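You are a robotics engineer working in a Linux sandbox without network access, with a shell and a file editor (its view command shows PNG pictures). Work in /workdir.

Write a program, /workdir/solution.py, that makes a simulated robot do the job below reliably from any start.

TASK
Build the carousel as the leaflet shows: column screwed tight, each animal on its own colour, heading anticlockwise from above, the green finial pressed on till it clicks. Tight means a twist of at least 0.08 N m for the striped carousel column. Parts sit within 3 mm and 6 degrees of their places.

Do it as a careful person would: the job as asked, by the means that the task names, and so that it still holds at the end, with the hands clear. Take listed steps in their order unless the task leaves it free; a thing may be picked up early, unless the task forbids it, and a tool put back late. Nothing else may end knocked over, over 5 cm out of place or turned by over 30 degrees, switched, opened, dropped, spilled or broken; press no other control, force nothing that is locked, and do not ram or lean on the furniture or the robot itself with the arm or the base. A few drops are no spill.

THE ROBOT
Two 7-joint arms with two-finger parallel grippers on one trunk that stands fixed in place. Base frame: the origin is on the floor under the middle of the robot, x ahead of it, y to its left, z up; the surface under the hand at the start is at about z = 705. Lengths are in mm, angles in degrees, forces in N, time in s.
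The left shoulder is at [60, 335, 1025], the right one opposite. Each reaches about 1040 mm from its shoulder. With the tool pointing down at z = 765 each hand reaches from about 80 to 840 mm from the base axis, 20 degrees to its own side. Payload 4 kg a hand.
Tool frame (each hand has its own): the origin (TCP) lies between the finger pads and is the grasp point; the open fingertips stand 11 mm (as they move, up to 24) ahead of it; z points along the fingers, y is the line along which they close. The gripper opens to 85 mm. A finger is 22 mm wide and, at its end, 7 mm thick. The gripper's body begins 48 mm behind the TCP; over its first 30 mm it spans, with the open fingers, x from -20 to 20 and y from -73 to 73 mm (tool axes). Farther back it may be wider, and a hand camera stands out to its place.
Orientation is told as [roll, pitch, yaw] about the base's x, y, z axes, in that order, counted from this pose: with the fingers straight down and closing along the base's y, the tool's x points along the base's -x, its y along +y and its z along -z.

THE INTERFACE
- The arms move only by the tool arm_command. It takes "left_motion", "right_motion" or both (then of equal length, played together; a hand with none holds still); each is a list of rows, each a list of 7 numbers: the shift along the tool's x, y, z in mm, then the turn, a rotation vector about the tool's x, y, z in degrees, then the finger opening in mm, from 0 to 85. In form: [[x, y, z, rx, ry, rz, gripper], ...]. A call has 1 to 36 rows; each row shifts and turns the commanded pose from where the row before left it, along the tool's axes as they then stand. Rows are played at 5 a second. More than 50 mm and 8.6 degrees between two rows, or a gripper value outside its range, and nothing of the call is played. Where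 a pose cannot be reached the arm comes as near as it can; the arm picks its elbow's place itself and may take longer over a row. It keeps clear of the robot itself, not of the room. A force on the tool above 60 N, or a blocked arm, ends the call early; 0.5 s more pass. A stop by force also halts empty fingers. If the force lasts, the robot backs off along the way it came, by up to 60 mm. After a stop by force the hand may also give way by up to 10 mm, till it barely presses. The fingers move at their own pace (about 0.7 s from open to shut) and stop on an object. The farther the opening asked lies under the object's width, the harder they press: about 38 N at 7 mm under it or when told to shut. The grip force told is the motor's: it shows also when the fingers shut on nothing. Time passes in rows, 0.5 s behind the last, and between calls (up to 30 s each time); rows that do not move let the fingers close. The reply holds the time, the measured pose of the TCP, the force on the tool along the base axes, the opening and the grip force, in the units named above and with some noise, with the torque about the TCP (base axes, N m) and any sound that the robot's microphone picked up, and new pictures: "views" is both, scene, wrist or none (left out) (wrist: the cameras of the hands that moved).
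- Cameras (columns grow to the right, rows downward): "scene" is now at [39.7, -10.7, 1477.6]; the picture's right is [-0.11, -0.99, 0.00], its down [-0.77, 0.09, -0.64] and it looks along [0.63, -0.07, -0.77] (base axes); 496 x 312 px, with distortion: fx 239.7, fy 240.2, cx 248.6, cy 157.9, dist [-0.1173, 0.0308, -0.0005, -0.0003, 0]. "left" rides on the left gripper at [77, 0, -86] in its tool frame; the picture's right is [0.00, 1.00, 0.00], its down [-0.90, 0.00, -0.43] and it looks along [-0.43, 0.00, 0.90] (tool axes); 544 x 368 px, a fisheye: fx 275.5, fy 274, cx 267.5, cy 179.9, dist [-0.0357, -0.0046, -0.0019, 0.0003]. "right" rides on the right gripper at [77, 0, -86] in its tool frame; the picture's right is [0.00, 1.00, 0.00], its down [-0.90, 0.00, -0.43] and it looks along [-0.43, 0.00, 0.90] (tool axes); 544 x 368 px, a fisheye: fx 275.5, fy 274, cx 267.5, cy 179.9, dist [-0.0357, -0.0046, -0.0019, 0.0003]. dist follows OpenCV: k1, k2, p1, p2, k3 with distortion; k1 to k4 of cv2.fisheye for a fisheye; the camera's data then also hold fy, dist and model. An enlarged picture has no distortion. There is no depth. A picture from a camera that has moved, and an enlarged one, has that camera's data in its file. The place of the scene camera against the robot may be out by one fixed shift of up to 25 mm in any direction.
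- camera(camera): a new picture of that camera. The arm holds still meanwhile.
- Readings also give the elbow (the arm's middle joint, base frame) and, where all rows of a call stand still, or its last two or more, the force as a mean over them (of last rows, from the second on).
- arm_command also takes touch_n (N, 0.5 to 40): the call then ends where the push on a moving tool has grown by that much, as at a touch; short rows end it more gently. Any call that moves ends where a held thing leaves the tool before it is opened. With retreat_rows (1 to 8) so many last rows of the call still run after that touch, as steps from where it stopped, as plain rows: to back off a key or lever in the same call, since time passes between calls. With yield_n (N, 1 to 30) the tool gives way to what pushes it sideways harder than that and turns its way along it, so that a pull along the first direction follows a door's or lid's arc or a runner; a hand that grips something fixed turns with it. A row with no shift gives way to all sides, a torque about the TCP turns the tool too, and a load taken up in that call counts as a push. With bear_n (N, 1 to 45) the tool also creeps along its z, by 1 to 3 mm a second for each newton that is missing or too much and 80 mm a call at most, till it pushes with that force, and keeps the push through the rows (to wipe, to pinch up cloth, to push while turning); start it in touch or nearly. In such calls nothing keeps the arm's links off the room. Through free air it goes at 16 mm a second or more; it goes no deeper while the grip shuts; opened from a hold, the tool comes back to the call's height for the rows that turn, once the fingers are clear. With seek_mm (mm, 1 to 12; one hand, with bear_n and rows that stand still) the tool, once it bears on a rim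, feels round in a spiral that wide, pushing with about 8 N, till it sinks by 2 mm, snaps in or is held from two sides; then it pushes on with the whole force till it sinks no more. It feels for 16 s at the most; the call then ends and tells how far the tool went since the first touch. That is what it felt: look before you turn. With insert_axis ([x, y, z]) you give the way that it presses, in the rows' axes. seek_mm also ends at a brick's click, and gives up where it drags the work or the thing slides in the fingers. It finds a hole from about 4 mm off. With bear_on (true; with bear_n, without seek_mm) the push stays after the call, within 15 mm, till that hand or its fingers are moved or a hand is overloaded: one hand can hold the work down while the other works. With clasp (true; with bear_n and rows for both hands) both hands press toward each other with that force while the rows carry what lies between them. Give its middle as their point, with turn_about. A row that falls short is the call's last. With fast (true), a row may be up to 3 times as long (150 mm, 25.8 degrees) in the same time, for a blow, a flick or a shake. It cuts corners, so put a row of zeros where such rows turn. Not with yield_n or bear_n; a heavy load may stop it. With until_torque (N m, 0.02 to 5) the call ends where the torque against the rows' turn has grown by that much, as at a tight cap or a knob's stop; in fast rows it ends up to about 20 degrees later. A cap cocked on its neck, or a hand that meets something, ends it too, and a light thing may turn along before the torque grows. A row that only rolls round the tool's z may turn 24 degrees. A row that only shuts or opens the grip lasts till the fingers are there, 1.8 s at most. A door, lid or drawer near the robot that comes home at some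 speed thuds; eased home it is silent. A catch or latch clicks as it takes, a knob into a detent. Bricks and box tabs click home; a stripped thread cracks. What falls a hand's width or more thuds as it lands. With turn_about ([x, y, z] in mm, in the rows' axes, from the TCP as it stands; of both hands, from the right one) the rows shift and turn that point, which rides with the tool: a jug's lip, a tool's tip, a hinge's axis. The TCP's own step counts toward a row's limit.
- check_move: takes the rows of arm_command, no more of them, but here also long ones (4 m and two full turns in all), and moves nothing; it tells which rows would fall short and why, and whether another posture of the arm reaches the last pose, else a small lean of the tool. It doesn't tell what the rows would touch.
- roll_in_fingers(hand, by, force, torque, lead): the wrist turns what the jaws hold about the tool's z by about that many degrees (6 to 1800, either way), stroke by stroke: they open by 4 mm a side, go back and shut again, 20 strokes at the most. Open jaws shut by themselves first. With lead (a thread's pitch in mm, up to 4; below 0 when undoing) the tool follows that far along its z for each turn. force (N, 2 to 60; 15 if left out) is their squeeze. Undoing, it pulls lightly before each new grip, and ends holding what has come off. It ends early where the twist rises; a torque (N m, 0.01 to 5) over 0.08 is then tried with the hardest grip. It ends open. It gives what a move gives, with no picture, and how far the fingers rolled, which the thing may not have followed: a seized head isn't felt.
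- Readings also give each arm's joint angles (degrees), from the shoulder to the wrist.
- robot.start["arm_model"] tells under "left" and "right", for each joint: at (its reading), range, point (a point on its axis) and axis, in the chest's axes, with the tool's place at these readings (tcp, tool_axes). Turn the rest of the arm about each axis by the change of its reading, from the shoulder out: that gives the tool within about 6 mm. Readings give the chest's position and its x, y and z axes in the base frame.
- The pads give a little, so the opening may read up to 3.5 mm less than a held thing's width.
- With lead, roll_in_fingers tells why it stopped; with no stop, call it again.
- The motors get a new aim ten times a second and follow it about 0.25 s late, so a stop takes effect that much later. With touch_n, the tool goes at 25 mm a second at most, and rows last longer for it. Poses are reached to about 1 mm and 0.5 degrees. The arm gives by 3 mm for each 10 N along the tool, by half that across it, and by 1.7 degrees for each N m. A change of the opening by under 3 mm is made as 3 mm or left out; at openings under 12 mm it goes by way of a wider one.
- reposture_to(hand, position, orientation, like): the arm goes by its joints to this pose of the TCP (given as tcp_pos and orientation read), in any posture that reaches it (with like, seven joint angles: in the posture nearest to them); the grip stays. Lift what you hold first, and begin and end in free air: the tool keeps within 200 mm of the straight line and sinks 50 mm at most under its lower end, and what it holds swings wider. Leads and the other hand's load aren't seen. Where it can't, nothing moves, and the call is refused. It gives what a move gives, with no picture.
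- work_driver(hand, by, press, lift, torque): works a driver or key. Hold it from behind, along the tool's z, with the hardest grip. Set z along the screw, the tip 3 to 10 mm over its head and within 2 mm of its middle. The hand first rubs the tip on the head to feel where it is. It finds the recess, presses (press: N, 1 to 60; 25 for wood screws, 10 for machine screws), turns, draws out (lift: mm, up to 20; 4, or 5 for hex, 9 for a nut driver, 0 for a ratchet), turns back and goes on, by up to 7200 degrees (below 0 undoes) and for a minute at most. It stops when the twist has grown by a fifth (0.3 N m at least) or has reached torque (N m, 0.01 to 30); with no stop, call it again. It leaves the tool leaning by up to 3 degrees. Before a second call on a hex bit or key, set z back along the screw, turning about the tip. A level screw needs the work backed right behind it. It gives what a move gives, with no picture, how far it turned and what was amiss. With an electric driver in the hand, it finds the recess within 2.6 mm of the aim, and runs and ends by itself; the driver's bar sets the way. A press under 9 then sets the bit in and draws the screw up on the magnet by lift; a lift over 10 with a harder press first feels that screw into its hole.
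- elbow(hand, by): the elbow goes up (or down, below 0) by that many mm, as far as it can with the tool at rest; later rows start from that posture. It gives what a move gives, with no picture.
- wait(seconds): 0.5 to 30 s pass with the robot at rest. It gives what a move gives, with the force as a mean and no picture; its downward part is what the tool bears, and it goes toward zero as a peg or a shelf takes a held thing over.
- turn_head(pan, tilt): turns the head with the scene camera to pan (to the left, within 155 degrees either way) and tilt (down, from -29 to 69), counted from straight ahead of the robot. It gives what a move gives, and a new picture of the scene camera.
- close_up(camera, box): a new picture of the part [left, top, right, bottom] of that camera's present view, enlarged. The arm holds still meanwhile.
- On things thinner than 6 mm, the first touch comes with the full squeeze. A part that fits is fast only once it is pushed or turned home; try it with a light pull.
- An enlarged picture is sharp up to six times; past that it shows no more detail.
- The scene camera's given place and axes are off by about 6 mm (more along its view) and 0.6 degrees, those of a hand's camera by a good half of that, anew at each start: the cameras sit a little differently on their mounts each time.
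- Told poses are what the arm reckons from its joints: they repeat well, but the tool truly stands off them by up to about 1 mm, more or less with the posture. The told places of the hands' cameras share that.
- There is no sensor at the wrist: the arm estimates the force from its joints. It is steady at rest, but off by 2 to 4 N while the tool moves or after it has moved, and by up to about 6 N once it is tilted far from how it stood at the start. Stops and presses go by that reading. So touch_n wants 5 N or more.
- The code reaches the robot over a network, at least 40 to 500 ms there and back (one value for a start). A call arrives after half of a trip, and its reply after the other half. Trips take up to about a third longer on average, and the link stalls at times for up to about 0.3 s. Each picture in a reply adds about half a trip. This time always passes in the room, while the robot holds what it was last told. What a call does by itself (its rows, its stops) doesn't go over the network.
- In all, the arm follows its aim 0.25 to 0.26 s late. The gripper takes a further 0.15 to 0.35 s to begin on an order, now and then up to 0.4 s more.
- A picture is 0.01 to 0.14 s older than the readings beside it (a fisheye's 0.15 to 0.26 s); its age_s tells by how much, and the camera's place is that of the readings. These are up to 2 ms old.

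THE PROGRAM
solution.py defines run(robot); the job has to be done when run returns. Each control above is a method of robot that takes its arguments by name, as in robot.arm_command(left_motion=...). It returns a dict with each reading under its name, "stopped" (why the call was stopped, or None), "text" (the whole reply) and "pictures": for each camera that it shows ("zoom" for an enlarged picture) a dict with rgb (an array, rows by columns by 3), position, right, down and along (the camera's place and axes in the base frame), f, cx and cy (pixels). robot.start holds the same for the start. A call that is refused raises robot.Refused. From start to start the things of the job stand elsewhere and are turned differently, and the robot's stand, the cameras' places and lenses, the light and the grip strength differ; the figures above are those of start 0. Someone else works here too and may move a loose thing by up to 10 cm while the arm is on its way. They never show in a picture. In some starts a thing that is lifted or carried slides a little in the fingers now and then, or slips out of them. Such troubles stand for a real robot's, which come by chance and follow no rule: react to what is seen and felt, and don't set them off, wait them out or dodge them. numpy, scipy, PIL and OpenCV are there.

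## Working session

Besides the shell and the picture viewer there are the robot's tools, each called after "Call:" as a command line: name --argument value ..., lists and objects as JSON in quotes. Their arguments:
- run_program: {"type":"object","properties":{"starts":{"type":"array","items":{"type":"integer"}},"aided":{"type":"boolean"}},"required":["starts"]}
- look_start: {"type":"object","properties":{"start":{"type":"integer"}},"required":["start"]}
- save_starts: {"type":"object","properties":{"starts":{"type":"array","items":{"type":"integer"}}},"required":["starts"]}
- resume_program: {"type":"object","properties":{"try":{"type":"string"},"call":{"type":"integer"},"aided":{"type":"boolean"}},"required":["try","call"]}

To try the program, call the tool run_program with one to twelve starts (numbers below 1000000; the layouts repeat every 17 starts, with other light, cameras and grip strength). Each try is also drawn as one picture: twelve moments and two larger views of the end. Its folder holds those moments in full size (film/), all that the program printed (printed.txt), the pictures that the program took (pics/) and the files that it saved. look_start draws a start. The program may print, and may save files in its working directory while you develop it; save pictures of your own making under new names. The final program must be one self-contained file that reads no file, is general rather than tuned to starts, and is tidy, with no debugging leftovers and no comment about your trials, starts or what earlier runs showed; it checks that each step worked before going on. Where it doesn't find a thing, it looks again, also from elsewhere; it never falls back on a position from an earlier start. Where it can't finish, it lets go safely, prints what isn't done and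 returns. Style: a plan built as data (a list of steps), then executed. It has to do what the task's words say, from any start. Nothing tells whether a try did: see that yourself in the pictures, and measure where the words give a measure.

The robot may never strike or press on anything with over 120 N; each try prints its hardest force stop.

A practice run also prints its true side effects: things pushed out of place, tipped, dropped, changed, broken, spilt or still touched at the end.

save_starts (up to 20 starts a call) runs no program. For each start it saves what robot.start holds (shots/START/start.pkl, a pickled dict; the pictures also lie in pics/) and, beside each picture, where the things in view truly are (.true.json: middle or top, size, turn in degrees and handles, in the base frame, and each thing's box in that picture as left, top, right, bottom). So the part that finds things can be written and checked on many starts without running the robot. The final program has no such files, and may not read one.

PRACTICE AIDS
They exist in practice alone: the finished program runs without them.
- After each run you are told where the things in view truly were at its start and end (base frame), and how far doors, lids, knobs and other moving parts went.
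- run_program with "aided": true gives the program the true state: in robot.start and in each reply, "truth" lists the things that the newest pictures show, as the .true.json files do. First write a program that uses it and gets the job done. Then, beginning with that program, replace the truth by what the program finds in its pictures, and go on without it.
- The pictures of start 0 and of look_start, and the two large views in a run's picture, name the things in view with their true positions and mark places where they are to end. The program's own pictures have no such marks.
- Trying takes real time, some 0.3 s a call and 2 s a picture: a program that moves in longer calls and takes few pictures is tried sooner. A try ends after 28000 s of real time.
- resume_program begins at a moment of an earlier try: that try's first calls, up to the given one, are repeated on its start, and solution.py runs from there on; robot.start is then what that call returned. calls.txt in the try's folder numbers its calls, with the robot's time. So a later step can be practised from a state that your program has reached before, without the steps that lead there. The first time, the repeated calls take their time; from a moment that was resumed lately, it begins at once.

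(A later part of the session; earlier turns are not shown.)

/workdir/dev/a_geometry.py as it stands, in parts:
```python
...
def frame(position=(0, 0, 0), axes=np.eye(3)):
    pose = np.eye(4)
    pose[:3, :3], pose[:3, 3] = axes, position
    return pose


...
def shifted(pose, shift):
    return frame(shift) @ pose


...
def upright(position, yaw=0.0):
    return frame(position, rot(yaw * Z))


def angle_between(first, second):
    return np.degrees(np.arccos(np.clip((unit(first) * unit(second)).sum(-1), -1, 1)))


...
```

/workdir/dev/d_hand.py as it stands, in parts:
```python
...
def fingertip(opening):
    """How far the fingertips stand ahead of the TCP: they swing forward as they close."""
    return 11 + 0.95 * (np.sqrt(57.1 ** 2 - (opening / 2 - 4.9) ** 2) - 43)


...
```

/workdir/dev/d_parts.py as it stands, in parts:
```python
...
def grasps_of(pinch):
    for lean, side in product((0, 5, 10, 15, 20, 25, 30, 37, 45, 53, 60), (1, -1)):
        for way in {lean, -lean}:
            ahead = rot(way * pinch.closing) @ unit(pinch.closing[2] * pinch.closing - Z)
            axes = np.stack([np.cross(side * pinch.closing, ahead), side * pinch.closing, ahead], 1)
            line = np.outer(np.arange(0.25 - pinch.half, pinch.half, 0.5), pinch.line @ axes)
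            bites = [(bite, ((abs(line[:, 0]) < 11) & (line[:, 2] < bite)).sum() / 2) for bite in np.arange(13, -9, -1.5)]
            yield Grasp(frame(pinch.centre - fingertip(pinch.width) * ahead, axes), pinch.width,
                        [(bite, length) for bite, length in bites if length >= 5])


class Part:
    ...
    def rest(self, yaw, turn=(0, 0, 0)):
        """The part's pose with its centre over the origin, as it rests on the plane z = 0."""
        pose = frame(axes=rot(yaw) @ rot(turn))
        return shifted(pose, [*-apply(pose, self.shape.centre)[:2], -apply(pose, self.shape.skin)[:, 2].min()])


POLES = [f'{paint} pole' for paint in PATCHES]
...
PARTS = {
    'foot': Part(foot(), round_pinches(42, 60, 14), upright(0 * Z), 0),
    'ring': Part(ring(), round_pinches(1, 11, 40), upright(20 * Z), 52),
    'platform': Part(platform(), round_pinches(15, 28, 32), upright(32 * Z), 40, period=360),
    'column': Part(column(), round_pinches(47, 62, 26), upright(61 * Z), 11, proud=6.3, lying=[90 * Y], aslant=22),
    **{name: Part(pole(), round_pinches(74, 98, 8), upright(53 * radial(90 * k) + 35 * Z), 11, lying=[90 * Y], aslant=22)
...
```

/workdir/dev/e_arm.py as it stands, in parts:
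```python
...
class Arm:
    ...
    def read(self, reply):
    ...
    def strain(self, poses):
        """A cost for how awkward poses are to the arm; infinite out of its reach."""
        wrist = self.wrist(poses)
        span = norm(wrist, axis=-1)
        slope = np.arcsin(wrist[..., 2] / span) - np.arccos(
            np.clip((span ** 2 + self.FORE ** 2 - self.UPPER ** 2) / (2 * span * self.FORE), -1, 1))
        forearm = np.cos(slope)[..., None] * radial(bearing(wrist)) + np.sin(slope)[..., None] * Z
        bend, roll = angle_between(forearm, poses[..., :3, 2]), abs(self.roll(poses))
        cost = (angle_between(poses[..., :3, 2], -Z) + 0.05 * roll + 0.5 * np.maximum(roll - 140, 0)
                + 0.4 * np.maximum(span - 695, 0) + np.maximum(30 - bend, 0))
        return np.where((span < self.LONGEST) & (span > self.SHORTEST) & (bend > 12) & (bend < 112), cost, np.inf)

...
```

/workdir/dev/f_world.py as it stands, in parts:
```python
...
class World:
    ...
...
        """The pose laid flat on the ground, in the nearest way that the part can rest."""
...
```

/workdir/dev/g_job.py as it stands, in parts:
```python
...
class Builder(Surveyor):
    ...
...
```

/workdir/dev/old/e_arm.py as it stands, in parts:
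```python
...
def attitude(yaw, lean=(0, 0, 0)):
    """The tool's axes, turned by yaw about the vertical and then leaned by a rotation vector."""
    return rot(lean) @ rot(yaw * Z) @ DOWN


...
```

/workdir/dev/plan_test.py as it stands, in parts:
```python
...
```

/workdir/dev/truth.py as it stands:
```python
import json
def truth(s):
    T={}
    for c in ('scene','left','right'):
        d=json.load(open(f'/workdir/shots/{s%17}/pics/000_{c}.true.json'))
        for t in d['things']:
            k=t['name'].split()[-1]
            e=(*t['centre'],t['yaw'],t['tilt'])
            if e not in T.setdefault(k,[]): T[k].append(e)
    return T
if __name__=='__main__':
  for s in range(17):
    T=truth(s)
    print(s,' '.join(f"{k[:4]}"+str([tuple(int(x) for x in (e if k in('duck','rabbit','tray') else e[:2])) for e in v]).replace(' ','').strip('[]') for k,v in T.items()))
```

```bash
        found = fit(shape, [shot], pose, [1, 1, 0.4, 0.5, 0.5, 2])
        DEBUG.fit(name, [shot], found, 'hover')
        if not good(found):
            raise Trouble(f'the {name} is not as it was')
        world.loose[name], tool = found.pose, found.pose @ move.grasp
        world.failed.append((name, pose @ move.grasp))
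        if not arm.follow(arm.path(shifted(tool, rise)) + arm.path(tool, shifted(tool, rise), 10) + [tool], touch_n=9):
            raise Trouble(f'the fingers met something beside the {name}')
        arm.grip(0)
        if not -5 < arm.opening - move.width < 3:
            arm.grip(move.width + 13)
            raise Trouble(f'the fingers did not shut on the {name} as they should')
        world.failed.pop()
        arm.source = world.loose.pop(name)
        arm.holds, arm.held, arm.width = name, inv(arm.pose) @ arm.source, move.width
        arm.held[1, 3] = inv(move.grasp)[1, 3]  # the pads centre what they shut on
        arm.shift(35 * Z, step=12)

    def lower(self, arm, place, way, force=7):
        """Takes the held part through offsets from a place till it touches; how high it then is."""
        poses = [arm.pose]
        for offset in way:
            poses += arm.path(shifted(place @ inv(arm.held), offset), poses[-1], 10)
        arm.follow(poses[1:], touch_n=force)
        return (arm.pose @ arm.held - place)[2, 3]

    def release(self, arm):
        name, shape = arm.holds, PARTS[arm.holds].shape
        if arm.force[2] > 3:
            arm.shift(0.3 * (arm.force[2] - 2) * Z)
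        pose, arm.holds = arm.pose @ arm.held, None
        arm.grip(arm.width + 10)
        arm.shift(self.world.headroom(arm.pose, arm.gap, apply(pose, shape.skin)) * clear_way(arm.pose))
        return name, pose

    def set_down(self, arm, place):
        """Puts the held part down at a place off the carousel."""
        self.go(arm, shifted(place, 30 * Z) @ inv(arm.held))
        self.gauge(arm)
        if self.lower(arm, place, [25 * Z, -5 * Z]) > 8:
            raise Trouble(f'there is no room for the {arm.holds}')
        name, pose = self.release(arm)
        self.world.loose[name] = pose

    def insert(self, arm):
        """Puts the held part on its seat and lets go of it."""
        world, name, part = self.world, arm.holds, PARTS[arm.holds]

        def delivery():
            target = world.delivery(arm, world.seats(name))
            if target is None:
                raise Trouble(f'the {name} can not be brought to its place in this grip')
            return shifted(target.pose, part.proud * Z)
        free = part.entry - part.proud
        for dither in [0 * Z, 0 * Z, *1.5 * radial(np.arange(0, 360, 90))]:
            near = shifted(delivery() @ inv(arm.held), (free + 8) * Z)
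            if name in ANIMALS:
                dither = dither + self.lean(arm, POLES[list(ANIMALS).index(name)], near)
            else:
                self.sight(arm, near)
            self.go(arm, shifted(delivery() @ inv(arm.held), dither + (free + 8) * Z))
            self.gauge(arm)
            place = delivery()
            if max(apart(arm.pose, shifted(place @ inv(arm.held), dither + (free + 8) * Z))) > 5:
                self.go(arm, shifted(place @ inv(arm.held), dither + (free + 8) * Z))
            way = [dither + (free + 4) * Z, dither + (free - 8) * Z, min(free - 16, 40) * Z, -4 * Z]
            height = self.lower(arm, place, [offset for offset in way if offset[2] >= -4])
            if 2.5 < height < free - 4:
                height = self.lower(arm, place, [-4 * Z], 14)
            DEBUG.lowered(arm, place, height)
            if height <= 2.5:
                self.release(arm)
                return place
            arm.shift((free + 12 - height) * Z)
        raise Trouble(f'the {name} does not go on')

    def check(self, arm, name):
        """Makes sure by a picture that a part sits in its place; if it does not, it counts as loose again."""
        world, part, near = self.world, PARTS[name], None
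        for _ in range(3):
            self.sight(arm, near, name)
            found, near = self.seated(arm, name, rise=3), arm.pose
            if good(found):
                miss = inv(world.seat(name)) @ found.pose
                turn = abs(wrap(heading(miss), part.period)) if part.period else 0
                if norm(miss[:2, 3]) < 2.5 and -2.5 < miss[2, 3] < part.proud + 3 and max(turn, tilt(miss)) < 4.5:
                    return
        world.built.remove(name)
        if good(found):
            world.loose[name] = found.pose
        raise Trouble(f'the {name} does not sit right')

    def choose(self, name):
        """The move that takes a part to its seat, or else to a place from which there is such a move."""
        world = self.world

        def onward(pose):
            return world.transfer(name, pose, world.seats(name, turning=name in ANIMALS))
        move = onward(world.loose[name]) or world.transfer(name, world.loose[name], world.clearings(name),
                                                           lambda target: onward(target.pose))
        if move is None:
            raise Trouble(f'no grasp takes the {name} to its place')
        DEBUG.chose(name, move)
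        return move

    def put(self, name):
        world, measured_by = self.world, None
        for _ in range(8):
            if name in world.built:
                return self.check(min(self.arms, key=lambda arm: arm.pose[2, 3]), name)
            if world.missing():
                self.find(world.missing(), sorted(self.arms, key=lambda arm: -apart(arm.pose, arm.rest)[0]))
            move = self.choose(name)
            turn = 0 if move.target.hub is None else wrap(heading(move.target.hub) - heading(world.hub))
            if turn:
                self.steer(POLES, turn)
            elif move.arm is not measured_by:
                self.measure(move.arm, name, world.loose[name] @ move.grasp)
                measured_by = move.arm
            elif move.target.hub is None:
                self.take(name, move)
                self.set_down(move.arm, move.target.pose)
                measured_by = None
            else:
                self.take(name, move)
                place = self.insert(move.arm)
                world.built.append(name)
                if name == 'platform':
                    world.set_hub(name, place)
                return self.check(move.arm, name)
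        raise Trouble(f'no way is found to fetch the {name}')

    def steer(self, poles, turn):
        """Pinches the top of one of the poles, sets it upright and leads it round, which turns the platform."""
        world = self.world

        def plan(name, closing=None):
            hubs = [world.hub @ upright(0 * Z, by) for by in np.linspace(0, turn, 1 + int(np.ceil(abs(turn) / 6)))]
            return world.touch_plan([apply(world.seat(name, hub), 90 * Z) for hub in hubs], hubs, 8, name, closing)
        name = min(poles, key=lambda pole: plan(pole).cost + 30 * (list(ANIMALS)[POLES.index(pole)] in world.built))
        touch = plan(name)
        if touch.arm is None:
            raise Trouble('no hand can lead a pole')
        lean = self.lean(touch.arm, name, shifted(touch.tools[0], 30 * Z))
        _, arm, tools = plan(name, unit(lean) if norm(lean) > 2 else None)
        arm.gap = 20
        self.go(arm, shifted(tools[0], lean + 25 * Z))
        if not arm.move(shifted(tools[0], lean), 10, touch_n=7):
            raise Trouble(f'the fingers met the top of the {name}')
        arm.grip(0)
        arm.follow(tools + tools[-1:] * 2)
        arm.grip(20)
        arm.shift(30 * Z)
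        world.hub = world.hub @ upright(0 * Z, turn)
        self.sight(arm, arm.pose)

    def straighten(self, name):
        """Sets a pole upright, so that it meets its hole in the canopy."""
        for _ in range(3):
            arm = min(self.arms, key=lambda arm: norm(self.world.hub[:3, 3] - arm.shoulder))
            if norm(self.lean(arm, name, arm.pose)) < 1.8:
                return
            self.steer([name], 0)

    def screw(self, name):
        """Turns the column down in strokes and tightens it, bearing on it so that the foot stays."""
        world = self.world

        def tool(arm, height, yaw):
            point = apply(world.seat(name), height * Z)
            return frame(point, attitude(bearing(point - arm.shoulder) + yaw))

        def regrip(height, yaw):
            arm.play([[0, 0, 0, 0, 0, wrap(tool_yaw(arm.pose) - tool_yaw(tool(arm, 0, 180))) / 13 - (yaw - 180) / 13]] * 13)
            self.sight(arm)
            arm.move(tool(arm, height, yaw), 10, touch_n=9)
            arm.grip(0)

        def let_go():
            arm.shift(0.25 * max(arm.force[2], 0) * Z)
            arm.grip(40)
            arm.shift((tool(arm, 77, 0) - arm.pose)[2, 3] * Z)
        arm = min(self.arms, key=lambda arm: arm.strain(tool(arm, 77, 180)))
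        self.sight(arm, tool(arm, 140, 330))
        arm.gap = 40
        self.go(arm, tool(arm, 77, 330))
        for _ in range(5):
            regrip(74, 330)
            loose = arm.play([[0, 0, 0, 0, 0, 23]] * 13, bear_n=14, until_torque=0.3)
            let_go()
            if not loose:
                break
        regrip(63, 300)
        arm.play(np.zeros((6, 6)), bear_n=22)
        twists = [arm.torque[2]]
        while twists[-1] < np.median(twists) + 0.3 and len(twists) < 20:
            arm.play([[0, 0, 0, 0, 0, 3]] * 4, bear_n=22)
            twists.append(arm.torque[2])
        DEBUG.say('twists', np.round(twists, 2))
        let_go()
        if len(twists) == 20:
            raise Trouble('the column does not get tight')
        self.sight(arm, arm.pose, name)
        found = self.seated(arm, name, rise=3)
        if good(found) and (found.pose - world.seat(name))[2, 3] > 2.5:
            raise Trouble('the column is not down yet')

    def press(self, name):
        """Pushes the finial down with the shut fingertips till it clicks."""
        world = self.world

        def plan():
            touch = world.touch_plan([apply(world.seat(name), PARTS[name].shape.section[:, 1].max() * Z)], [world.hub], 0, name)
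            if touch.arm is None:
                raise Trouble(f'no hand can press the {name}')
            return touch.arm, touch.tools[0]
        arm, tool = plan()
        self.sight(arm, shifted(tool, 30 * Z))
        arm, tool = plan()
        arm.gap = 0
        self.go(arm, shifted(tool, 20 * Z))
        arm.move(shifted(tool, -3 * Z), 5, touch_n=6)
        while not self.clicked() and arm.force[2] < 49 and arm.pose[2, 3] > tool[2, 3] - 4:
            arm.shift(-1.5 * Z)
        arm.shift(45 * Z)
        if not self.clicked():
            raise Trouble(f'the {name} did not click')
        self.check(arm, name)

    def clicked(self):
        return any('snap' in arm.heard for arm in self.arms)

    def clear(self, _=None):
        for arm in sorted(self.arms, key=lambda arm: arm.pose[2, 3]):
            self.park(arm)

    def recover(self):
        """Frees the hands: a held part goes back to where it came from."""
        for arm in self.arms:
            if arm.holds:
                self.set_down(arm, arm.source)


# ----------------------------------------------------------------------------------------------- plan

PLAN = [
    (Builder.survey, ['platform', 'canopy'], 'finding the parts'),
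    (Builder.put, 'ring', 'the ring on the axle'),
    (Builder.put, 'platform', 'the platform on the ring'),
    (Builder.put, 'column', 'the column on the stud'),
    (Builder.screw, 'column', 'the column screwed tight'),
    *[(Builder.put, pole, f'the {pole} in its hole') for pole in POLES],
    *[(Builder.put, name, f'the {name} on its colour') for name in ANIMALS],
    *[(Builder.straighten, pole, f'the {pole} set upright') for pole in POLES],
    (Builder.put, 'canopy', 'the canopy on the poles'),
    (Builder.put, 'finial', 'the finial on the spindle'),
    (Builder.press, 'finial', 'the finial pressed home'),
    (Builder.clear, None, 'the hands clear'),
]
ATTEMPTS = 6


def run(robot):
    builder = Builder(robot)
    DEBUG.begin(builder, robot)
    for index, (skill, subject, title) in enumerate(PLAN):
        DEBUG.step(index, title)
        for _ in range(ATTEMPTS):
            try:
                builder.recover()
                skill(builder, subject)
                break
            except (Trouble, robot.Refused) as trouble:
                print(f'{title}: {trouble}')
        else:
            print('Not done: ' + '; '.join(step[2] for step in PLAN[index:-1]))
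            return
    print('The carousel is built.')
EOF
python3 - <<'EOF'
import re
def sub(f,a,b,n=1):
    s=open(f).read(); assert a in s,(f,a); open(f,'w').write(s.replace(a,b) if n==0 else s.replace(a,b,n))
sub('d_parts.py',"self.yaws = np.arange(0, period or 1, 6 if shape.radius > 60 else 15)","self.yaws = wrap(np.arange(0, period or 1, 6 if shape.radius > 60 else 15), period or 1)")
sub('e_arm.py',"class Trouble(Exception):","UNCORRECTED = np.eye(4)\n\n\nclass Trouble(Exception):")
sub('e_arm.py',"camera_pose(self.lens), np.eye(4)","camera_pose(self.lens), UNCORRECTED")
sub('e_arm.py',"        self.heard = ''\n","        self.rest = frame([430, 420 * self.sign, 960], attitude(180))\n        self.heard = ''\n")
sub('e_arm.py',"""        self.holds, self.held, self.width = None, None, None  # the part in the fingers, its pose there, its width
""","""        self.holds = None  # the part in the fingers
        self.held, self.width, self.source = None, None, None  # its pose and width there, and where it came from
""")
sub('e_arm.py',"    def drawn_in(self","""    def aimed(self, point, axes, distance, gaze=0):
        \"\"\"The pose with these axes that has a point at a distance before the camera, gaze above its middle.\"\"\"
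        return frame(point - axes @ apply(self.mount, distance * rot(gaze * X) @ Z), axes)

    def drawn_in(self""")
sub('e_arm.py',"shot.hand = [(Hand","shot.blockers = [(Hand")
f='f_world.py'
sub(f,"Move = namedtuple('Move', 'cost arm grasp width target')","Move = namedtuple('Move', 'cost arm grasp width target')\nTouch = namedtuple('Touch', 'cost arm tools')")
sub(f,"        self.floor, self.back = TABLE_Z + 120, np.inf  # the hands keep above floor, and before the things at the back\n","")
sub(f,"""    def pose(self, name, hub=None):
        for arm in self.arms:
            if arm.holds == name:
                return arm.pose @ arm.held
        return""","""    def missing(self):
        return [name for name in PARTS if name not in [*self.loose, *self.built, *(arm.holds for arm in self.arms)]]

    def set_hub(self, name, pose):
        \"\"\"Takes the carousel's frame from the pose of one of its parts.\"\"\"
        turn = wrap(heading(pose) - heading(self.hub), PARTS[name].period) if PARTS[name].period else 0
        self.hub = upright(pose[:3, 3] - PARTS[name].seat[:3, 3], heading(self.hub) + turn)

    def pose(self, name, hub=None):
        return""")
sub(f,"""    def ground(self, point):
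        \"\"\"The height of what a thing would rest on there.\"\"\"
        line = np.array([[*point[:2], z] for z in np.arange(TABLE_Z, TABLE_Z + 140, 0.5)])
        supports = [TRAY_FLOOR, RACK] + [PARTS[name].shape for name in ('foot', 'platform', 'canopy') if name in self.built]
        return max([TABLE_Z] + [line[shape.distance(apply(inv(pose), line)) < 0.2, 2].max(initial=0)
                                for shape, pose in self.bodies() if shape in supports])
""","""    def ground(self, point, name):
        \"\"\"The height of what a part would rest on there; the poles reach through the rack.\"\"\"
        line = np.array([[*point[:2], z] for z in np.arange(TABLE_Z, TABLE_Z + 140, 0.5)])
        supports = [TRAY_FLOOR] + [RACK] * (name not in POLES)
        supports += [PARTS[other].shape for other in ('foot', 'platform', 'canopy') if other in self.built]
        return max([TABLE_Z] + [line[shape.distance(apply(inv(pose), line)) < 0.2, 2].max(initial=0)
                                for shape, pose in self.bodies() if shape in supports])

    def rested(self, name, pose):
        \"\"\"The pose laid flat on the ground, in the nearest way that the part can rest.\"\"\"
        part, up = PARTS[name], pose[2, :3]
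        ups = [rest[2, :3] for rest in part.rests]
        if not part.period:
            ups = [norm(other[:2]) * radial(bearing(up)) + other[2] * Z for other in ups]
        centre = apply(pose, part.shape.centre)
        pose = turned(pose, swing(pose[:3, :3] @ max(ups, key=up.dot), Z), centre)
        return shifted(pose, (self.ground(centre, name) - apply(pose, part.shape.skin)[:, 2].min()) * Z)

    def taken(self, name, pose):
        \"\"\"Whether a part at this pose would lie deep in another one.\"\"\"
        skin = apply(pose, PARTS[name].shape.skin)
        return any((shape.distance(apply(inv(other), skin)) < 1).mean() > 0.4 for shape, other in self.blockers(name))

    @staticmethod
    def headroom(tool, opening, points):
        \"\"\"How far a hand has to rise for its fingertips to be clear above some points.\"\"\"
        return max(points[:, 2].max() + 8 - apply(tool, Hand(round(opening)).corners)[:, 2].min(), 25)
""")
sub(f,"""        gaps = [low[2] - self.floor, self.back - (points[:, 0] - 0.45 * (points[:, 2] - TABLE_Z)).max()]
""","""        floor = TABLE_Z + 120 * bool(self.missing())  # a part that is not found yet may stand anywhere
        back = min([pose[0, 3] + 170 for pose in self.trays.values()], default=np.inf)
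        gaps = [low[2] - floor, back - (points[:, 0] - 0.45 * (points[:, 2] - TABLE_Z)).max()]
""")
sub(f,"def viewpoint(self, arm, name, pose, near, unlike=(), distance=None):","def viewpoint(self, arm, name, pose, near, unlike=()):")
sub(f,"""from which a part shows well.\"\"\"""","""from which a part shows well, and not as in the views unlike.\"\"\"""")
sub(f,"distance or 175 + 1.2 * part.shape.radius","175 + 1.2 * part.shape.radius")
sub(f,"""            sight = axes @ mount[:3, :3] @ rot(gaze * X) @ Z
            tool = frame(centre - stretch * distance * sight - axes @ mount[:3, 3], axes)
""","""            tool = arm.aimed(centre, axes, stretch * distance, gaze)
            sight = centre - apply(tool, mount[:3, 3])
""")
sub(f,"all(angle_between(sight, other) > 28 for other in unlike)","all(angle_between(sight, centre - view.camera[:3, 3]) > 28 for view in unlike)")
sub(f,"""                return arm, list(tools)
        raise Trouble(f'no hand can reach the {skip}')
""","""                return Touch(cost, arm, list(tools))
        return Touch(np.inf, None, None)
""")
EOF
cat > debug.py <<'EOF'
import pickle, time, os
np.set_printoptions(precision=2, suppress=True, linewidth=220)
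def show(T): return 'None' if T is None else f'{T[:3,3]} yaw {heading(T):.1f} tilt {swing(Z,T[:3,2])[:2]}'
def overlay(shot,items,s=1,gain=1.3):
    im=cv2.resize(np.clip(shot.picture['rgb'][:,:,::-1]*float(gain),0,255).astype(np.uint8),None,fx=s,fy=s,interpolation=cv2.INTER_CUBIC)
    for shape,pose in items:
        if pose is None: continue
        index,pixels,normals=shot.edges(shape,pose)
        if not len(index): continue
        scale=shot.scale(apply(pose,shape.edges[index,0]))
        miss=shot.seek(shape.channels[index],pixels,normals,np.maximum(.8*scale,2.5))/scale
        for u,m in zip(pixels,miss):
            c=(0,255,0) if abs(m)<.25 else (255,255,0) if abs(m)<.5 else (255,0,255)
            cv2.circle(im,tuple(int(v) for v in ((u+.5)*s-.5)*16),14,c,-1,cv2.LINE_AA,4)
    return im
class Debug:
    n=0; verbose=True; keep=True; truth=[]; clock=0; calls=0; stop_at=None
    def say(s,*a): print(*a)
    def begin(s,builder,robot):
        s.builder=builder
        for name in ('arm_command','camera','close_up'):
            def wrapped(f=getattr(robot,name),**k):
                r=f(**k); s.calls+=1; s.clock=r.get('clock',s.clock)
                if r.get('truth'): s.truth=r['truth']
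                return r
            try: setattr(robot,name,wrapped)
            except Exception as e: print('nowrap',e)
    def step(s,index,title):
        b=s.builder; w=b.world
        print(f'=== STEP {index} {title} call {s.calls} t {s.clock:.0f} cpu {time.process_time():.0f}')
        pickle.dump(dict(loose=w.loose,built=w.built,hub=w.hub,trays=w.trays,arms=[dict(correction=a.correction,gap=a.gap,pose=a.pose,joints=a.joints,told_mount=a.told_mount,lens=a.lens) for a in b.arms]),open(f'state{index:02d}.pkl','wb'))
        if index==s.stop_at: raise SystemExit
    def call(s,arm,reply,n,options):
        keys=('left_','right_','clock','chest','head pan','left joints allow','right joints allow','truth')
        notes=[l[:200] for l in reply['text'].split('\n') if l and not l.startswith(keys)]
        if s.verbose or notes: print(f"   #{s.calls} t{reply['clock']:.0f}",arm.side[0],n,arm.pose[:3,3].round(1),f'y{tool_yaw(arm.pose):.0f} l{angle_between(arm.pose[:3,2],-Z):.0f}','F',arm.force,'M',arm.torque[2],'o',arm.opening,'q',np.round(arm.joints).astype(int),options or '',notes or '')
    def shot(s,arm,shot):
        s.n+=1; shot.number=s.n
        if s.keep: pickle.dump(dict(picture=shot.picture,tool=arm.pose.copy(),side=arm.side,opening=round(arm.opening),camera=shot.camera.copy(),aim=shot.aim,mount=arm.mount.copy(),truth=s.truth),open(f's{s.n:03d}.pkl','wb'))
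    def vs(s,name,pose):
        if pose is None or not s.truth: return ''
        kind=name.split()[-1]; shape=RIM if name=='tray' else PARTS[name].shape
        c=apply(pose,shape.centre); t=[t for t in s.truth if t['name'].split()[-1]==kind]
        if not t: return 'TRUTH none'
        t=min(t,key=lambda t:norm(np.array(t['centre'])-c))
        return f"TRUTH d {(c-t['centre']).round(1)} yaw {t['yaw']} tilt {t['tilt']}"
    def fit(s,name,shots,r,tag='',other=None):
        print(' FIT',name,tag,[x.number for x in shots],show(r.pose),round(r.share,2),r.count,f'| free {show(other.pose)} {other.share:.2f} {other.count}' if other else '',s.vs(name,r.pose))
        shape=RIM if name=='tray' else PARTS[name].shape
        if other and other.count>1.15*r.count: r=other
        f=f'f{shots[-1].number:03d}_{name.replace(" ","")}.jpg'
        if not os.path.exists(f): cv2.imwrite(f,overlay(shots[-1],[(shape,r.pose)],2 if name=='tray' else 1))
    def spots(s,name,wide,spots,ranked): print(' SPOTS',name,wide.number,[(*map(int,p[:2,3]),round(float(v),2)) for v,p in ranked])
    def calibrated(s,arm,name,shots,pose,correction,fits):
        print(' CAL',arm.side,correction[:3,3],rotvec(correction[:3,:3]),show(pose),[(round(f.share,2),f.count) for f in fits],s.vs(name,pose))
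        for x in shots: cv2.imwrite(f'f{x.number:03d}_cal.jpg',overlay(x,[(PARTS[name].shape,pose)]))
    def held(s,arm,shot,r):
        s.fit(arm.holds,[shot],r,'held')
        if r.pose is not None:
            p=arm.pose@arm.held; print('   in hand change',r.pose[:3,3]-p[:3,3],rotvec(r.pose[:3,:3]@p[:3,:3].T))
    def lowered(s,arm,place,height): print(' LOWERED',arm.holds,f'height {height:.1f}',(arm.pose@arm.held-place)[:2,3])
    def chose(s,name,m):
        w=s.builder.world; a,b=w.loose[name]@m.grasp,m.target.pose@m.grasp
        print(' MOVE',name,m.arm.side,f'cost {m.cost:.0f} width {m.width:.0f}',*[f'y{tool_yaw(t):.0f} l{angle_between(t[:3,2],-Z):.0f}' for t in (a,b)],'STAGE' if m.target.hub is None else f'turn {wrap(heading(m.target.hub)-heading(w.hub)):.0f}',f'cpu {time.process_time():.0f}')
DEBUG=Debug()

EOF
cat > build.py <<'EOF'
import sys, re
ORDER=['a_geometry','b_shapes','c_vision','d_hand','d_parts','e_arm','f_world','g_job']
def source(final=False,extra=''):
    parts=[open(f'/workdir/dev/{n}.py').read().strip('\n') for n in ORDER]
    if final: return '\n'.join(l for l in '\n\n\n'.join(parts).split('\n') if 'DEBUG.' not in l)+'\n'
    parts.insert(-1,open('/workdir/dev/debug.py').read())
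    return '\n\n\n'.join(parts)+'\n'+extra+'\n'
if __name__=='__main__':
    final='final' in sys.argv[1:2]
    extra='' if final else '\n'.join(open(a).read() if a.endswith('.py') else a for a in sys.argv[1:])
    s=source(final,extra); compile(s,'solution.py','exec'); open('/workdir/solution.py','w').write(s); print(len(s.split('\n')),'lines')
EOF
cat > plan_test.py <<'EOF'
import sys, pickle, time; sys.path.insert(0,'/workdir/dev')
from build import source
from truth import truth
exec(source())
class Fake:
    def __init__(s,start): s.start=start
def setup(s):
    start=pickle.load(open(f'/workdir/shots/{s}/start.pkl','rb')); b=Builder(Fake(start)); w=b.world; DEBUG.builder=b; T=truth(s)
    trays=sorted(T['tray'],key=lambda t:-t[1]); w.trays['right']=upright([*trays[-1][:2],705],trays[-1][3]+90)
    if len(trays)>1 and trays[0][1]>0: w.trays['left']=upright([*trays[0][:2],705],trays[0][3]+90)
    else:
        d=np.array(T['ring'][0][:2])-T['column'][0][:2]; w.trays['left']=upright([*T['column'][0][:2],705],bearing(d))@upright([0,100,0])
    for k,p in enumerate(POLES): w.loose[p]=w.rack()@upright((50*k-75)*X)
    for n,part in PARTS.items():
        if n in POLES: continue
        t=T[n][0]; yaw=t[3]+(45 if n in('platform','canopy') else 0)
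        w.loose[n]=w.rested(n,shifted(part.rest(yaw*Z,90*X if t[4]>60 else 0*X),t[:3]))
    w.set_hub('foot',w.loose.pop('foot')); w.built.append('foot')
    return b
if __name__=='__main__':
  for s in map(int,sys.argv[1:]):
    print('LAYOUT',s); b=setup(s); w=b.world
    for name in list(PARTS)[1:]:
        try:
            m=b.choose(name)
            if m.target.hub is None: w.loose[name]=m.target.pose; m=b.choose(name)
        except Trouble as e: print('   !!!',e); w.loose.pop(name); w.built.append(name); continue
        turn=wrap(heading(m.target.hub)-heading(w.hub))
        if turn:
            hubs=[w.hub@upright(0*Z,by) for by in np.linspace(0,turn,1+int(np.ceil(abs(turn)/6)))]
            print('     steer costs',[round(w.touch_plan([apply(w.seat(p,h),90*Z) for h in hubs],hubs,8,p).cost) if w.touch_plan([apply(w.seat(p,h),90*Z) for h in hubs],hubs,8,p).arm else None for p in POLES])
        w.hub=m.target.hub; w.loose.pop(name); w.built.append(name)
        if name=='platform': w.set_hub(name,m.target.pose)
EOF
time python3 plan_test.py 9 4
```

```text
LAYOUT 9
 MOVE ring left cost 38 width 40 y132 l0 y150 l0 turn 0 cpu 3
 MOVE platform left cost 4 width 32 y167 l0 y150 l0 turn 0 cpu 3
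 MOVE column left cost 6 width 26 y162 l0 y150 l0 turn 0 cpu 3
 MOVE red pole right cost 1 width 8 y-165 l0 y180 l0 turn 0 cpu 3
 MOVE yellow pole right cost 4 width 8 y-165 l0 y-150 l0 turn 0 cpu 3
 MOVE blue pole right cost 2 width 8 y-165 l0 y180 l0 turn 0 cpu 3
 MOVE pink pole right cost 1 width 8 y-165 l0 y-150 l0 turn 0 cpu 3
 MOVE dog right cost 111 width 58 y-175 l25 y-75 l25 turn -30 cpu 4
     steer costs [0, 5, 0, 0]
 MOVE duck right cost 102 width 58 y175 l25 y105 l25 turn -90 cpu 6
     steer costs [0, 5, 5, 0]
 MOVE fish right cost 131 width 56 y165 l25 y-75 l25 turn -90 cpu 9
     steer costs [0, 0, 5, 5]
 MOVE rabbit right cost 157 width 58 y-165 l34 y-40 l34 turn -60 cpu 12
     steer costs [4, 0, 0, 5]
 MOVE canopy right cost 4 width 26 y175 l0 y165 l0 turn 0 cpu 14
 MOVE finial right cost 22 width 23 y-123 l0 y-150 l0 turn 0 cpu 14
LAYOUT 4
 MOVE ring left cost 182 width 40 y-20 l15 y-105 l15 STAGE cpu 17
 MOVE ring right cost 81 width 40 y165 l15 y-165 l15 turn 0 cpu 18
 MOVE platform left cost 61 width 32 y165 l20 y150 l20 turn 0 cpu 20
 MOVE column right cost 29 width 26 y-155 l10 y-165 l10 turn 0 cpu 20
 MOVE red pole right cost 17 width 8 y-178 l5 y180 l5 turn 0 cpu 20
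 MOVE yellow pole right cost 38 width 8 y-118 l10 y60 l10 turn 0 cpu 20
 MOVE blue pole right cost 9 width 8 y-178 l0 y180 l0 turn 0 cpu 20
 MOVE pink pole right cost 41 width 8 y-43 l10 y-105 l10 turn 0 cpu 20
 MOVE dog right cost 108 width 58 y-177 l30 y-105 l30 turn -60 cpu 20
     steer costs [10, 12, 11, 0]
 MOVE duck right cost 56 width 58 y177 l1 y120 l1 STAGE cpu 36
 MOVE duck right cost 113 width 58 y120 l25 y75 l25 turn -90 cpu 37
     steer costs [0, 19, 14, 11]
 MOVE fish right cost 130 width 56 y163 l25 y-105 l25 turn -90 cpu 39
     steer costs [11, 0, 19, 14]
 MOVE rabbit right cost 93 width 20 y102 l0 y150 l0 STAGE cpu 51
 MOVE rabbit right cost 155 width 58 y64 l30 y109 l30 turn -60 cpu 54
     steer costs [14, 6, 0, 19]
 MOVE canopy right cost 20 width 26 y162 l5 y-150 l5 turn 0 cpu 55
 MOVE finial right cost 36 width 23 y-125 l5 y-165 l5 turn 0 cpu 55
real	0m54.958s
user	0m54.969s
sys	0m0.100s
```

```bash
cd /workdir/dev; cat > ed.py <<'EOF'
def sub(f,a,b,n=1):
    f='/workdir/dev/'+f; s=open(f).read(); assert a in s,(f,a); assert n==0 or s.count(a)==1,(f,a,s.count(a)); open(f,'w').write(s.replace(a,b))
EOF
python3 - <<'EOF'
from ed import sub
sub('e_arm.py',"frame([430, 420 * self.sign, 960], attitude(180))","frame([370, 520 * self.sign, 980], attitude(200 * self.sign))")
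sub('e_arm.py',"""        cost = (angle_between(poses[..., :3, 2], -Z) + 0.05 * roll + 0.5 * np.maximum(roll - 140, 0)
                + 0.4 * np.maximum(span - 695, 0) + np.maximum(30 - bend, 0))
        return np.where((span < self.LONGEST) & (span > self.SHORTEST) & (bend > 12) & (bend < 112), cost, np.inf)
""","""        across = -self.sign * poses[..., 1, 3]
        cost = (angle_between(poses[..., :3, 2], -Z) + 0.05 * roll + 0.5 * np.maximum(roll - 140, 0)
                + 0.4 * np.maximum(span - 695, 0) + np.maximum(30 - bend, 0) + 0.5 * np.maximum(across - 150, 0))
        reached = (span < self.LONGEST) & (span > self.SHORTEST) & (bend > 12) & (bend < 112) & (across < 300)
        return np.where(reached, cost, np.inf)
""")
EOF
(python3 plan_test.py 0 1 2 3 5 6 7 8 > /tmp/p1.txt & python3 plan_test.py 10 11 12 13 14 15 16 4 > /tmp/p2.txt; wait); cat /tmp/p1.txt /tmp/p2.txt | grep -v "pole .* l0 .* l0" | sed 's/ MOVE //; s/ width//; s/ turn 0//; s/ cpu.*//; s/ cost//; s/ *steer costs//' | awk '/LAYOUT/{printf "\n"} {printf "%s; ", $0}'
```

```text
LAYOUT 0; ring left 35 40 y136 l0 y150 l0; platform left 1 32 y171 l0 y150 l0; column left 3 26 y166 l0 y150 l0; yellow pole right 14 8 y-165 l5 y-150 l5; dog left 117 58 y-171 l30 y-135 l30 turn -90;      steers [3, 9, 6, 0]; duck right 107 58 y-151 l25 y105 l25 turn -30;      steers [0, 3, 9, 0]; fish left 141 56 y169 l30 y75 l30 turn 60;      steers [0, 6, 9, 0]; rabbit right 117 58 y-165 l34 y170 l34; canopy right 6 26 y175 l0 y-165 l0; finial right 23 23 y-119 l0 y-150 l0; 
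LAYOUT 1; ring left 50 40 y132 l5 y150 l5; platform left 14 32 y167 l0 y150 l0; column left 14 26 y162 l5 y150 l5; yellow pole right 11 8 y-165 l5 y-150 l5; dog left 121 58 y-175 l37 y-165 l37 turn -120;      steers [1, 7, 6, 0]; duck right 70 58 y121 l25 y-75 l25; fish left 144 56 y165 l37 y75 l37 turn 60;      steers [0, 7, 6, 0]; rabbit right 115 58 y-100 l30 y169 l30; canopy right 3 26 y175 l0 y-165 l0; finial right 22 23 y-123 l0 y-150 l0; 
LAYOUT 2; ring left 35 40 y128 l0 y135 l0; platform left 0 32 y163 l0 y135 l0; column right 0 26 y-142 l0 y-150 l0; dog left 113 58 y-179 l30 y-150 l30 turn -90;      steers [0, 1, 0, 0]; duck right 62 58 y-178 l25 y120 l25; fish right 131 56 y-19 l25 y150 l25 turn -60;      steers [0, 0, 0, 0]; rabbit right 154 58 y-159 l30 y124 l30 turn 60;      steers [0, 0, 0, 0]; canopy right 3 26 y152 l0 y-150 l0; finial right 21 23 y-127 l0 y-150 l0; 
LAYOUT 3; ring left 36 40 y140 l0 y150 l0; platform left 0 32 y-170 l0 y150 l0; column left 0 26 y170 l0 y150 l0; red pole left 14 8 y135 l5 y150 l5; yellow pole left 18 8 y135 l5 y165 l5; blue pole right 23 8 y-165 l5 y-180 l5; dog left 117 58 y-167 l30 y-150 l30 turn -90;      steers [9, 11, 6, 0]; duck right 97 58 y175 l25 y90 l25 turn -30;      steers [0, 8, 10, 0]; fish left 142 56 y173 l30 y90 l30 turn 90;      steers [6, 11, 10, 0]; rabbit right 112 58 y68 l30 y-176 l30; canopy right 27 26 y160 l10 y-150 l10; finial left 27 23 y125 l0 y150 l0; 
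LAYOUT 5; ring left 53 40 y130 l5 y150 l5; platform left 19 32 y180 l5 y150 l5; column left 18 26 y160 l5 y150 l5; dog left 120 58 y-177 l37 y-150 l37 turn -90;      steers [0, 0, 0, 0]; duck right 44 58 y104 l5 y-60 l5; fish left 143 56 y163 l37 y90 l37 turn 60;      steers [0, 0, 0, 0]; rabbit right 106 20 y-157 l0 y180 l0 STAGE; rabbit right 110 58 y94 l30 y-176 l30; canopy right 3 26 y174 l0 y-150 l0; finial right 22 23 y-125 l0 y-165 l0; 
LAYOUT 6; ring left 52 40 y137 l5 y150 l5; platform left 0 32 y172 l0 y150 l0; column left 0 26 y167 l0 y150 l0; pink pole right 10 8 y-170 l5 y-150 l5; dog left 123 58 y-170 l37 y-135 l37 turn -90;      steers [0, 5, 0, 0]; duck right 73 58 y170 l25 y135 l25; fish left 145 56 y170 l37 y75 l37 turn 30;      steers [0, 0, 0, 0]; rabbit right 120 58 y-170 l34 y170 l34; canopy right 2 26 y-175 l0 y-150 l0; finial left 25 23 y-118 l0 y150 l0; 
LAYOUT 7; ring left 80 40 y131 l15 y150 l15; platform left 36 32 y166 l10 y150 l10; column left 32 26 y161 l10 y150 l10; red pole right 16 8 y-176 l5 y180 l5; yellow pole right 37 8 y154 l10 y60 l10; pink pole right 19 8 y-176 l5 y-165 l5; dog left 133 58 y-176 l37 y-165 l37 turn -120;      steers [9, None, 28, 7]; duck right 78 58 y179 l25 y105 l25; fish right 152 56 y164 l25 y-105 l25 turn -120;      steers [13, 6, 40, None]; rabbit right 94 20 y119 l0 y180 l0 STAGE; rabbit right 152 58 y-86 l30 y109 l30 turn -60;      steers [13, 6, 0, 18]; canopy right 17 26 y164 l5 y-150 l5; finial right 42 23 y-124 l5 y-165 l5; 
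LAYOUT 8; ring left 35 40 y131 l0 y150 l0; platform left 0 32 y-179 l0 y150 l0; column left 0 26 y176 l0 y150 l0; yellow pole right 12 8 y-165 l5 y-150 l5; dog left 116 58 y-176 l30 y-120 l30 turn -60;      steers [0, 3, 0, 0]; duck right 107 58 y131 l25 y120 l25 turn -30;      steers [0, 3, 0, 0]; fish left 136 56 y164 l30 y60 l30 turn 30;      steers [0, 3, 0, 0];    !!! no grasp takes the rabbit to its place; canopy right 3 26 y-178 l0 y-150 l0; finial left 23 23 y116 l0 y150 l0; 
LAYOUT 10; ring left 76 40 y136 l15 y150 l15; platform left 28 32 y171 l10 y150 l10; column left 25 26 y166 l10 y150 l10; pink pole right 38 8 y45 l10 y-165 l10; dog left 130 58 y-171 l37 y-165 l37 turn -120;      steers [0, 3, 3, 0]; duck right 54 58 y175 l1 y120 l1 STAGE; duck right 67 58 y120 l25 y105 l25; fish right 141 56 y169 l25 y-75 l25 turn -90;      steers [0, 0, 3, 3]; rabbit right 153 58 y105 l30 y139 l30 turn -60;      steers [2, 0, 0, 3]; canopy right 13 26 y-155 l0 y-165 l0; finial right 35 23 y-119 l0 y-165 l0; 
LAYOUT 11; ring left 54 40 y132 l5 y150 l5; platform left 19 32 y-178 l5 y150 l5; column left 18 26 y162 l5 y150 l5; red pole right 18 8 y-168 l5 y165 l5; yellow pole right 46 8 y-108 l15 y60 l15; blue pole right 15 8 y-168 l5 y-180 l5; pink pole right 15 8 y-168 l5 y-150 l5; dog left 122 58 y-175 l37 y-150 l37 turn -90;      steers [8, None, 19, 6]; duck right 97 58 y162 l25 y90 l25 turn -30;      steers [0, 8, 18, 6]; fish left 150 56 y165 l37 y90 l37 turn 90;      steers [5, 28, 21, 6]; rabbit right 119 58 y137 l30 y4 l30; canopy right 22 26 y170 l5 y-150 l5; finial right 49 23 y-123 l5 y-150 l5; 
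LAYOUT 12; ring left 41 40 y129 l0 y135 l0; platform left 6 32 y164 l0 y135 l0; column right 1 26 y-141 l0 y-150 l0; dog right 120 58 y-178 l25 y-60 l25; duck right 113 58 y89 l25 y-90 l25 turn 60;      steers [0, 0, 0, 0]; fish right 105 56 y162 l25 y180 l25; rabbit right 119 58 y170 l34 y-85 l34; canopy right 3 26 y175 l0 y-150 l0; finial right 22 23 y-126 l0 y-150 l0; 
LAYOUT 13; ring left 49 40 y-148 l0 y150 l0; platform left 2 32 y-173 l0 y150 l0; column left 0 26 y167 l0 y150 l0; red pole right 13 8 y-163 l5 y-135 l5; yellow pole right 51 8 y137 l15 y-0 l15; blue pole right 38 8 y107 l10 y75 l10; pink pole right 14 8 y-163 l5 y-150 l5; dog left 127 58 y175 l37 y-135 l37 turn -60;      steers [6, 12, 6, 0]; duck right 101 58 y177 l25 y105 l25 turn -30;      steers [0, 12, 9, 0]; fish left 143 56 y155 l25 y75 l25 turn 60;      steers [4, 12, 9, 0]; rabbit right 97 20 y100 l0 y180 l0 STAGE; rabbit right 116 58 y94 l30 y169 l30; canopy right 25 26 y-168 l10 y-150 l10; finial left 30 23 y-133 l0 y150 l0; 
LAYOUT 14; ring left 35 40 y136 l0 y135 l0; platform left 0 32 y171 l0 y135 l0; column left 0 26 y151 l0 y135 l0; dog right 139 58 y-171 l25 y-60 l25; duck right 82 58 y17 l20 y-150 l20; fish right 108 56 y-11 l25 y-60 l25; rabbit right 66 20 y-82 l0 y-150 l0 STAGE; rabbit left 111 58 y124 l30 y-146 l30; canopy right 4 26 y158 l0 y-135 l0; finial right 22 23 y-119 l0 y-150 l0; 
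LAYOUT 15; ring left 52 40 y138 l5 y150 l5; platform left 8 32 y173 l0 y150 l0; column left 10 26 y168 l0 y150 l0; pink pole right 11 8 y-169 l5 y-150 l5; dog left 124 58 y-169 l37 y-165 l37 turn -120;      steers [0, 6, 6, 0]; duck right 63 58 y171 l25 y105 l25; fish left 148 56 y171 l37 y75 l37 turn 60;      steers [0, 4, 6, 0]; rabbit right 111 58 y-105 l30 y169 l30; canopy right 3 26 y-174 l0 y-150 l0; finial left 40 23 y123 l5 y150 l5; 
LAYOUT 16; ring left 35 40 y127 l0 y150 l0; platform left 0 32 y-168 l0 y150 l0; column left 0 26 y172 l0 y150 l0; dog left 112 58 y-180 l30 y-105 l30 turn -30;      steers [0, 0, 0, 0]; duck right 95 58 y175 l25 y135 l25 turn -30;      steers [0, 0, 0, 0]; fish left 106 56 y160 l25 y45 l25; rabbit right 92 20 y100 l0 y-180 l0 STAGE; rabbit right 112 58 y94 l30 y-41 l30; canopy right 3 26 y-164 l0 y-150 l0; finial left 24 23 y112 l0 y150 l0; 
LAYOUT 4; ring left 182 40 y-20 l15 y-105 l15 STAGE; ring right 81 40 y165 l15 y-165 l15; platform left 61 32 y165 l20 y150 l20; column right 29 26 y-155 l10 y-165 l10; red pole right 17 8 y-178 l5 y180 l5; yellow pole right 38 8 y-118 l10 y60 l10; pink pole right 41 8 y-43 l10 y-105 l10; dog left 136 58 y-177 l37 y105 l37 turn 150;      steers [None, 19, 6, None]; duck right 56 58 y177 l1 y120 l1 STAGE; duck right 88 58 y-60 l25 y-165 l25; fish right 124 56 y163 l25 y-105 l25 turn -30;      steers [11, 0, 6, 12]; rabbit right 93 20 y102 l0 y150 l0 STAGE; rabbit right 155 58 y64 l30 y109 l30 turn -60;      steers [14, 6, 0, 19]; canopy right 20 26 y162 l5 y-150 l5; finial right 36 23 y-125 l5 y-165 l5; 
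```

```bash
cd /workdir/dev; python3 - <<'EOF'
from ed import sub
sub('d_parts.py',"""            line = np.outer(np.arange(0.25 - pinch.half, pinch.half, 0.5), pinch.line @ axes)
""","""            raised = (lean > 40) * 4.5 * np.sign(axes[2, 0]) * X  # keeps the pads' lower corners off the ground
            line = np.outer(np.arange(0.25 - pinch.half, pinch.half, 0.5), pinch.line @ axes) - raised
""")
sub('d_parts.py',"frame(pinch.centre - fingertip(pinch.width) * ahead, axes)","frame(pinch.centre + axes @ raised - fingertip(pinch.width) * ahead, axes)")
EOF
cat > plan_lying.py <<'EOF'
import sys; sys.argv=sys.argv[:1]+sys.argv[1:]
from plan_test import *
b=setup(8); w=b.world
for n in ['ring','platform','column',*POLES]: w.loose.pop(n); w.built.append(n)
for name in sys.argv[1:]:
    old=w.loose[name]
    for side in (90,-90):
        for yaw in (148,238,328,58):
            w.loose[name]=w.rested(name,shifted(PARTS[name].rest(yaw*Z,side*X),[547,-455,715]))
            if name!='rabbit': w.loose['rabbit']=upright([700,-600,705])
            print(side,yaw,end=' ')
            try: b.choose(name)
            except Trouble as e: print(e)
    w.loose[name]=old
EOF
(timeout 500 python3 plan_lying.py rabbit fish > /tmp/p1.txt & timeout 500 python3 plan_lying.py dog duck > /tmp/p2.txt; wait); cat /tmp/p1.txt /tmp/p2.txt
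```

```text
90 148  MOVE rabbit right cost 170 width 58 y-139 l37 y141 l55 STAGE cpu 5
90 238  MOVE rabbit right cost 171 width 58 y131 l37 y-39 l55 STAGE cpu 9
90 328  MOVE rabbit right cost 171 width 58 y41 l37 y141 l55 STAGE cpu 13
90 58  MOVE rabbit right cost 167 width 58 y131 l37 y141 l55 STAGE cpu 17
-90 148  MOVE rabbit right cost 137 width 58 y75 l37 y-81 l55 turn 0 cpu 17
-90 238  MOVE rabbit right cost 141 width 58 y165 l37 y-81 l55 turn 0 cpu 17
-90 328  MOVE rabbit right cost 138 width 58 y-105 l37 y-81 l55 turn 0 cpu 17
-90 58  MOVE rabbit right cost 153 width 58 y165 l37 y99 l55 turn 0 cpu 18
90 148  MOVE fish right cost 147 width 56 y-122 l30 y150 l60 STAGE cpu 20
90 238  MOVE fish right cost 170 width 56 y148 l37 y-30 l53 STAGE cpu 22
90 328  MOVE fish right cost 148 width 56 y58 l30 y150 l60 STAGE cpu 24
90 58  MOVE fish right cost 144 width 56 y148 l30 y150 l60 STAGE cpu 26
-90 148  MOVE fish right cost 114 width 56 y58 l30 y180 l60 turn 0 cpu 26
-90 238  MOVE fish right cost 110 width 56 y148 l30 y180 l60 turn 0 cpu 26
-90 328  MOVE fish right cost 113 width 56 y-122 l30 y180 l60 turn 0 cpu 26
-90 58  MOVE fish right cost 138 width 56 y148 l30 y-0 l60 turn 0 cpu 26
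90 148  MOVE dog right cost 167 width 58 y-122 l30 y150 l60 STAGE cpu 3
90 238 no grasp takes the dog to its place
90 328  MOVE dog right cost 149 width 58 y58 l30 y150 l60 STAGE cpu 6
90 58  MOVE dog right cost 145 width 58 y148 l30 y150 l60 STAGE cpu 8
-90 148  MOVE dog right cost 154 width 58 y58 l30 y-90 l60 turn -90 cpu 8
-90 238  MOVE dog right cost 151 width 58 y148 l30 y-90 l60 turn -90 cpu 8
-90 328  MOVE dog right cost 173 width 58 y-122 l30 y-90 l60 turn -90 cpu 8
-90 58 no grasp takes the dog to its place
90 148  MOVE duck right cost 156 width 58 y-123 l30 y149 l60 STAGE cpu 12
90 238 no grasp takes the duck to its place
90 328  MOVE duck right cost 149 width 58 y57 l30 y149 l60 STAGE cpu 15
90 58  MOVE duck right cost 145 width 58 y147 l30 y149 l60 STAGE cpu 18
-90 148  MOVE duck right cost 152 width 58 y59 l30 y151 l60 turn 60 cpu 18
-90 238  MOVE duck right cost 148 width 58 y149 l30 y151 l60 turn 60 cpu 18
-90 328  MOVE duck right cost 156 width 58 y-121 l30 y151 l60 turn 60 cpu 18
-90 58 no grasp takes the duck to its place
```

```bash
cd /workdir/dev; python3 build.py "DEBUG.stop_at=1"
```

```text
1579 lines
```

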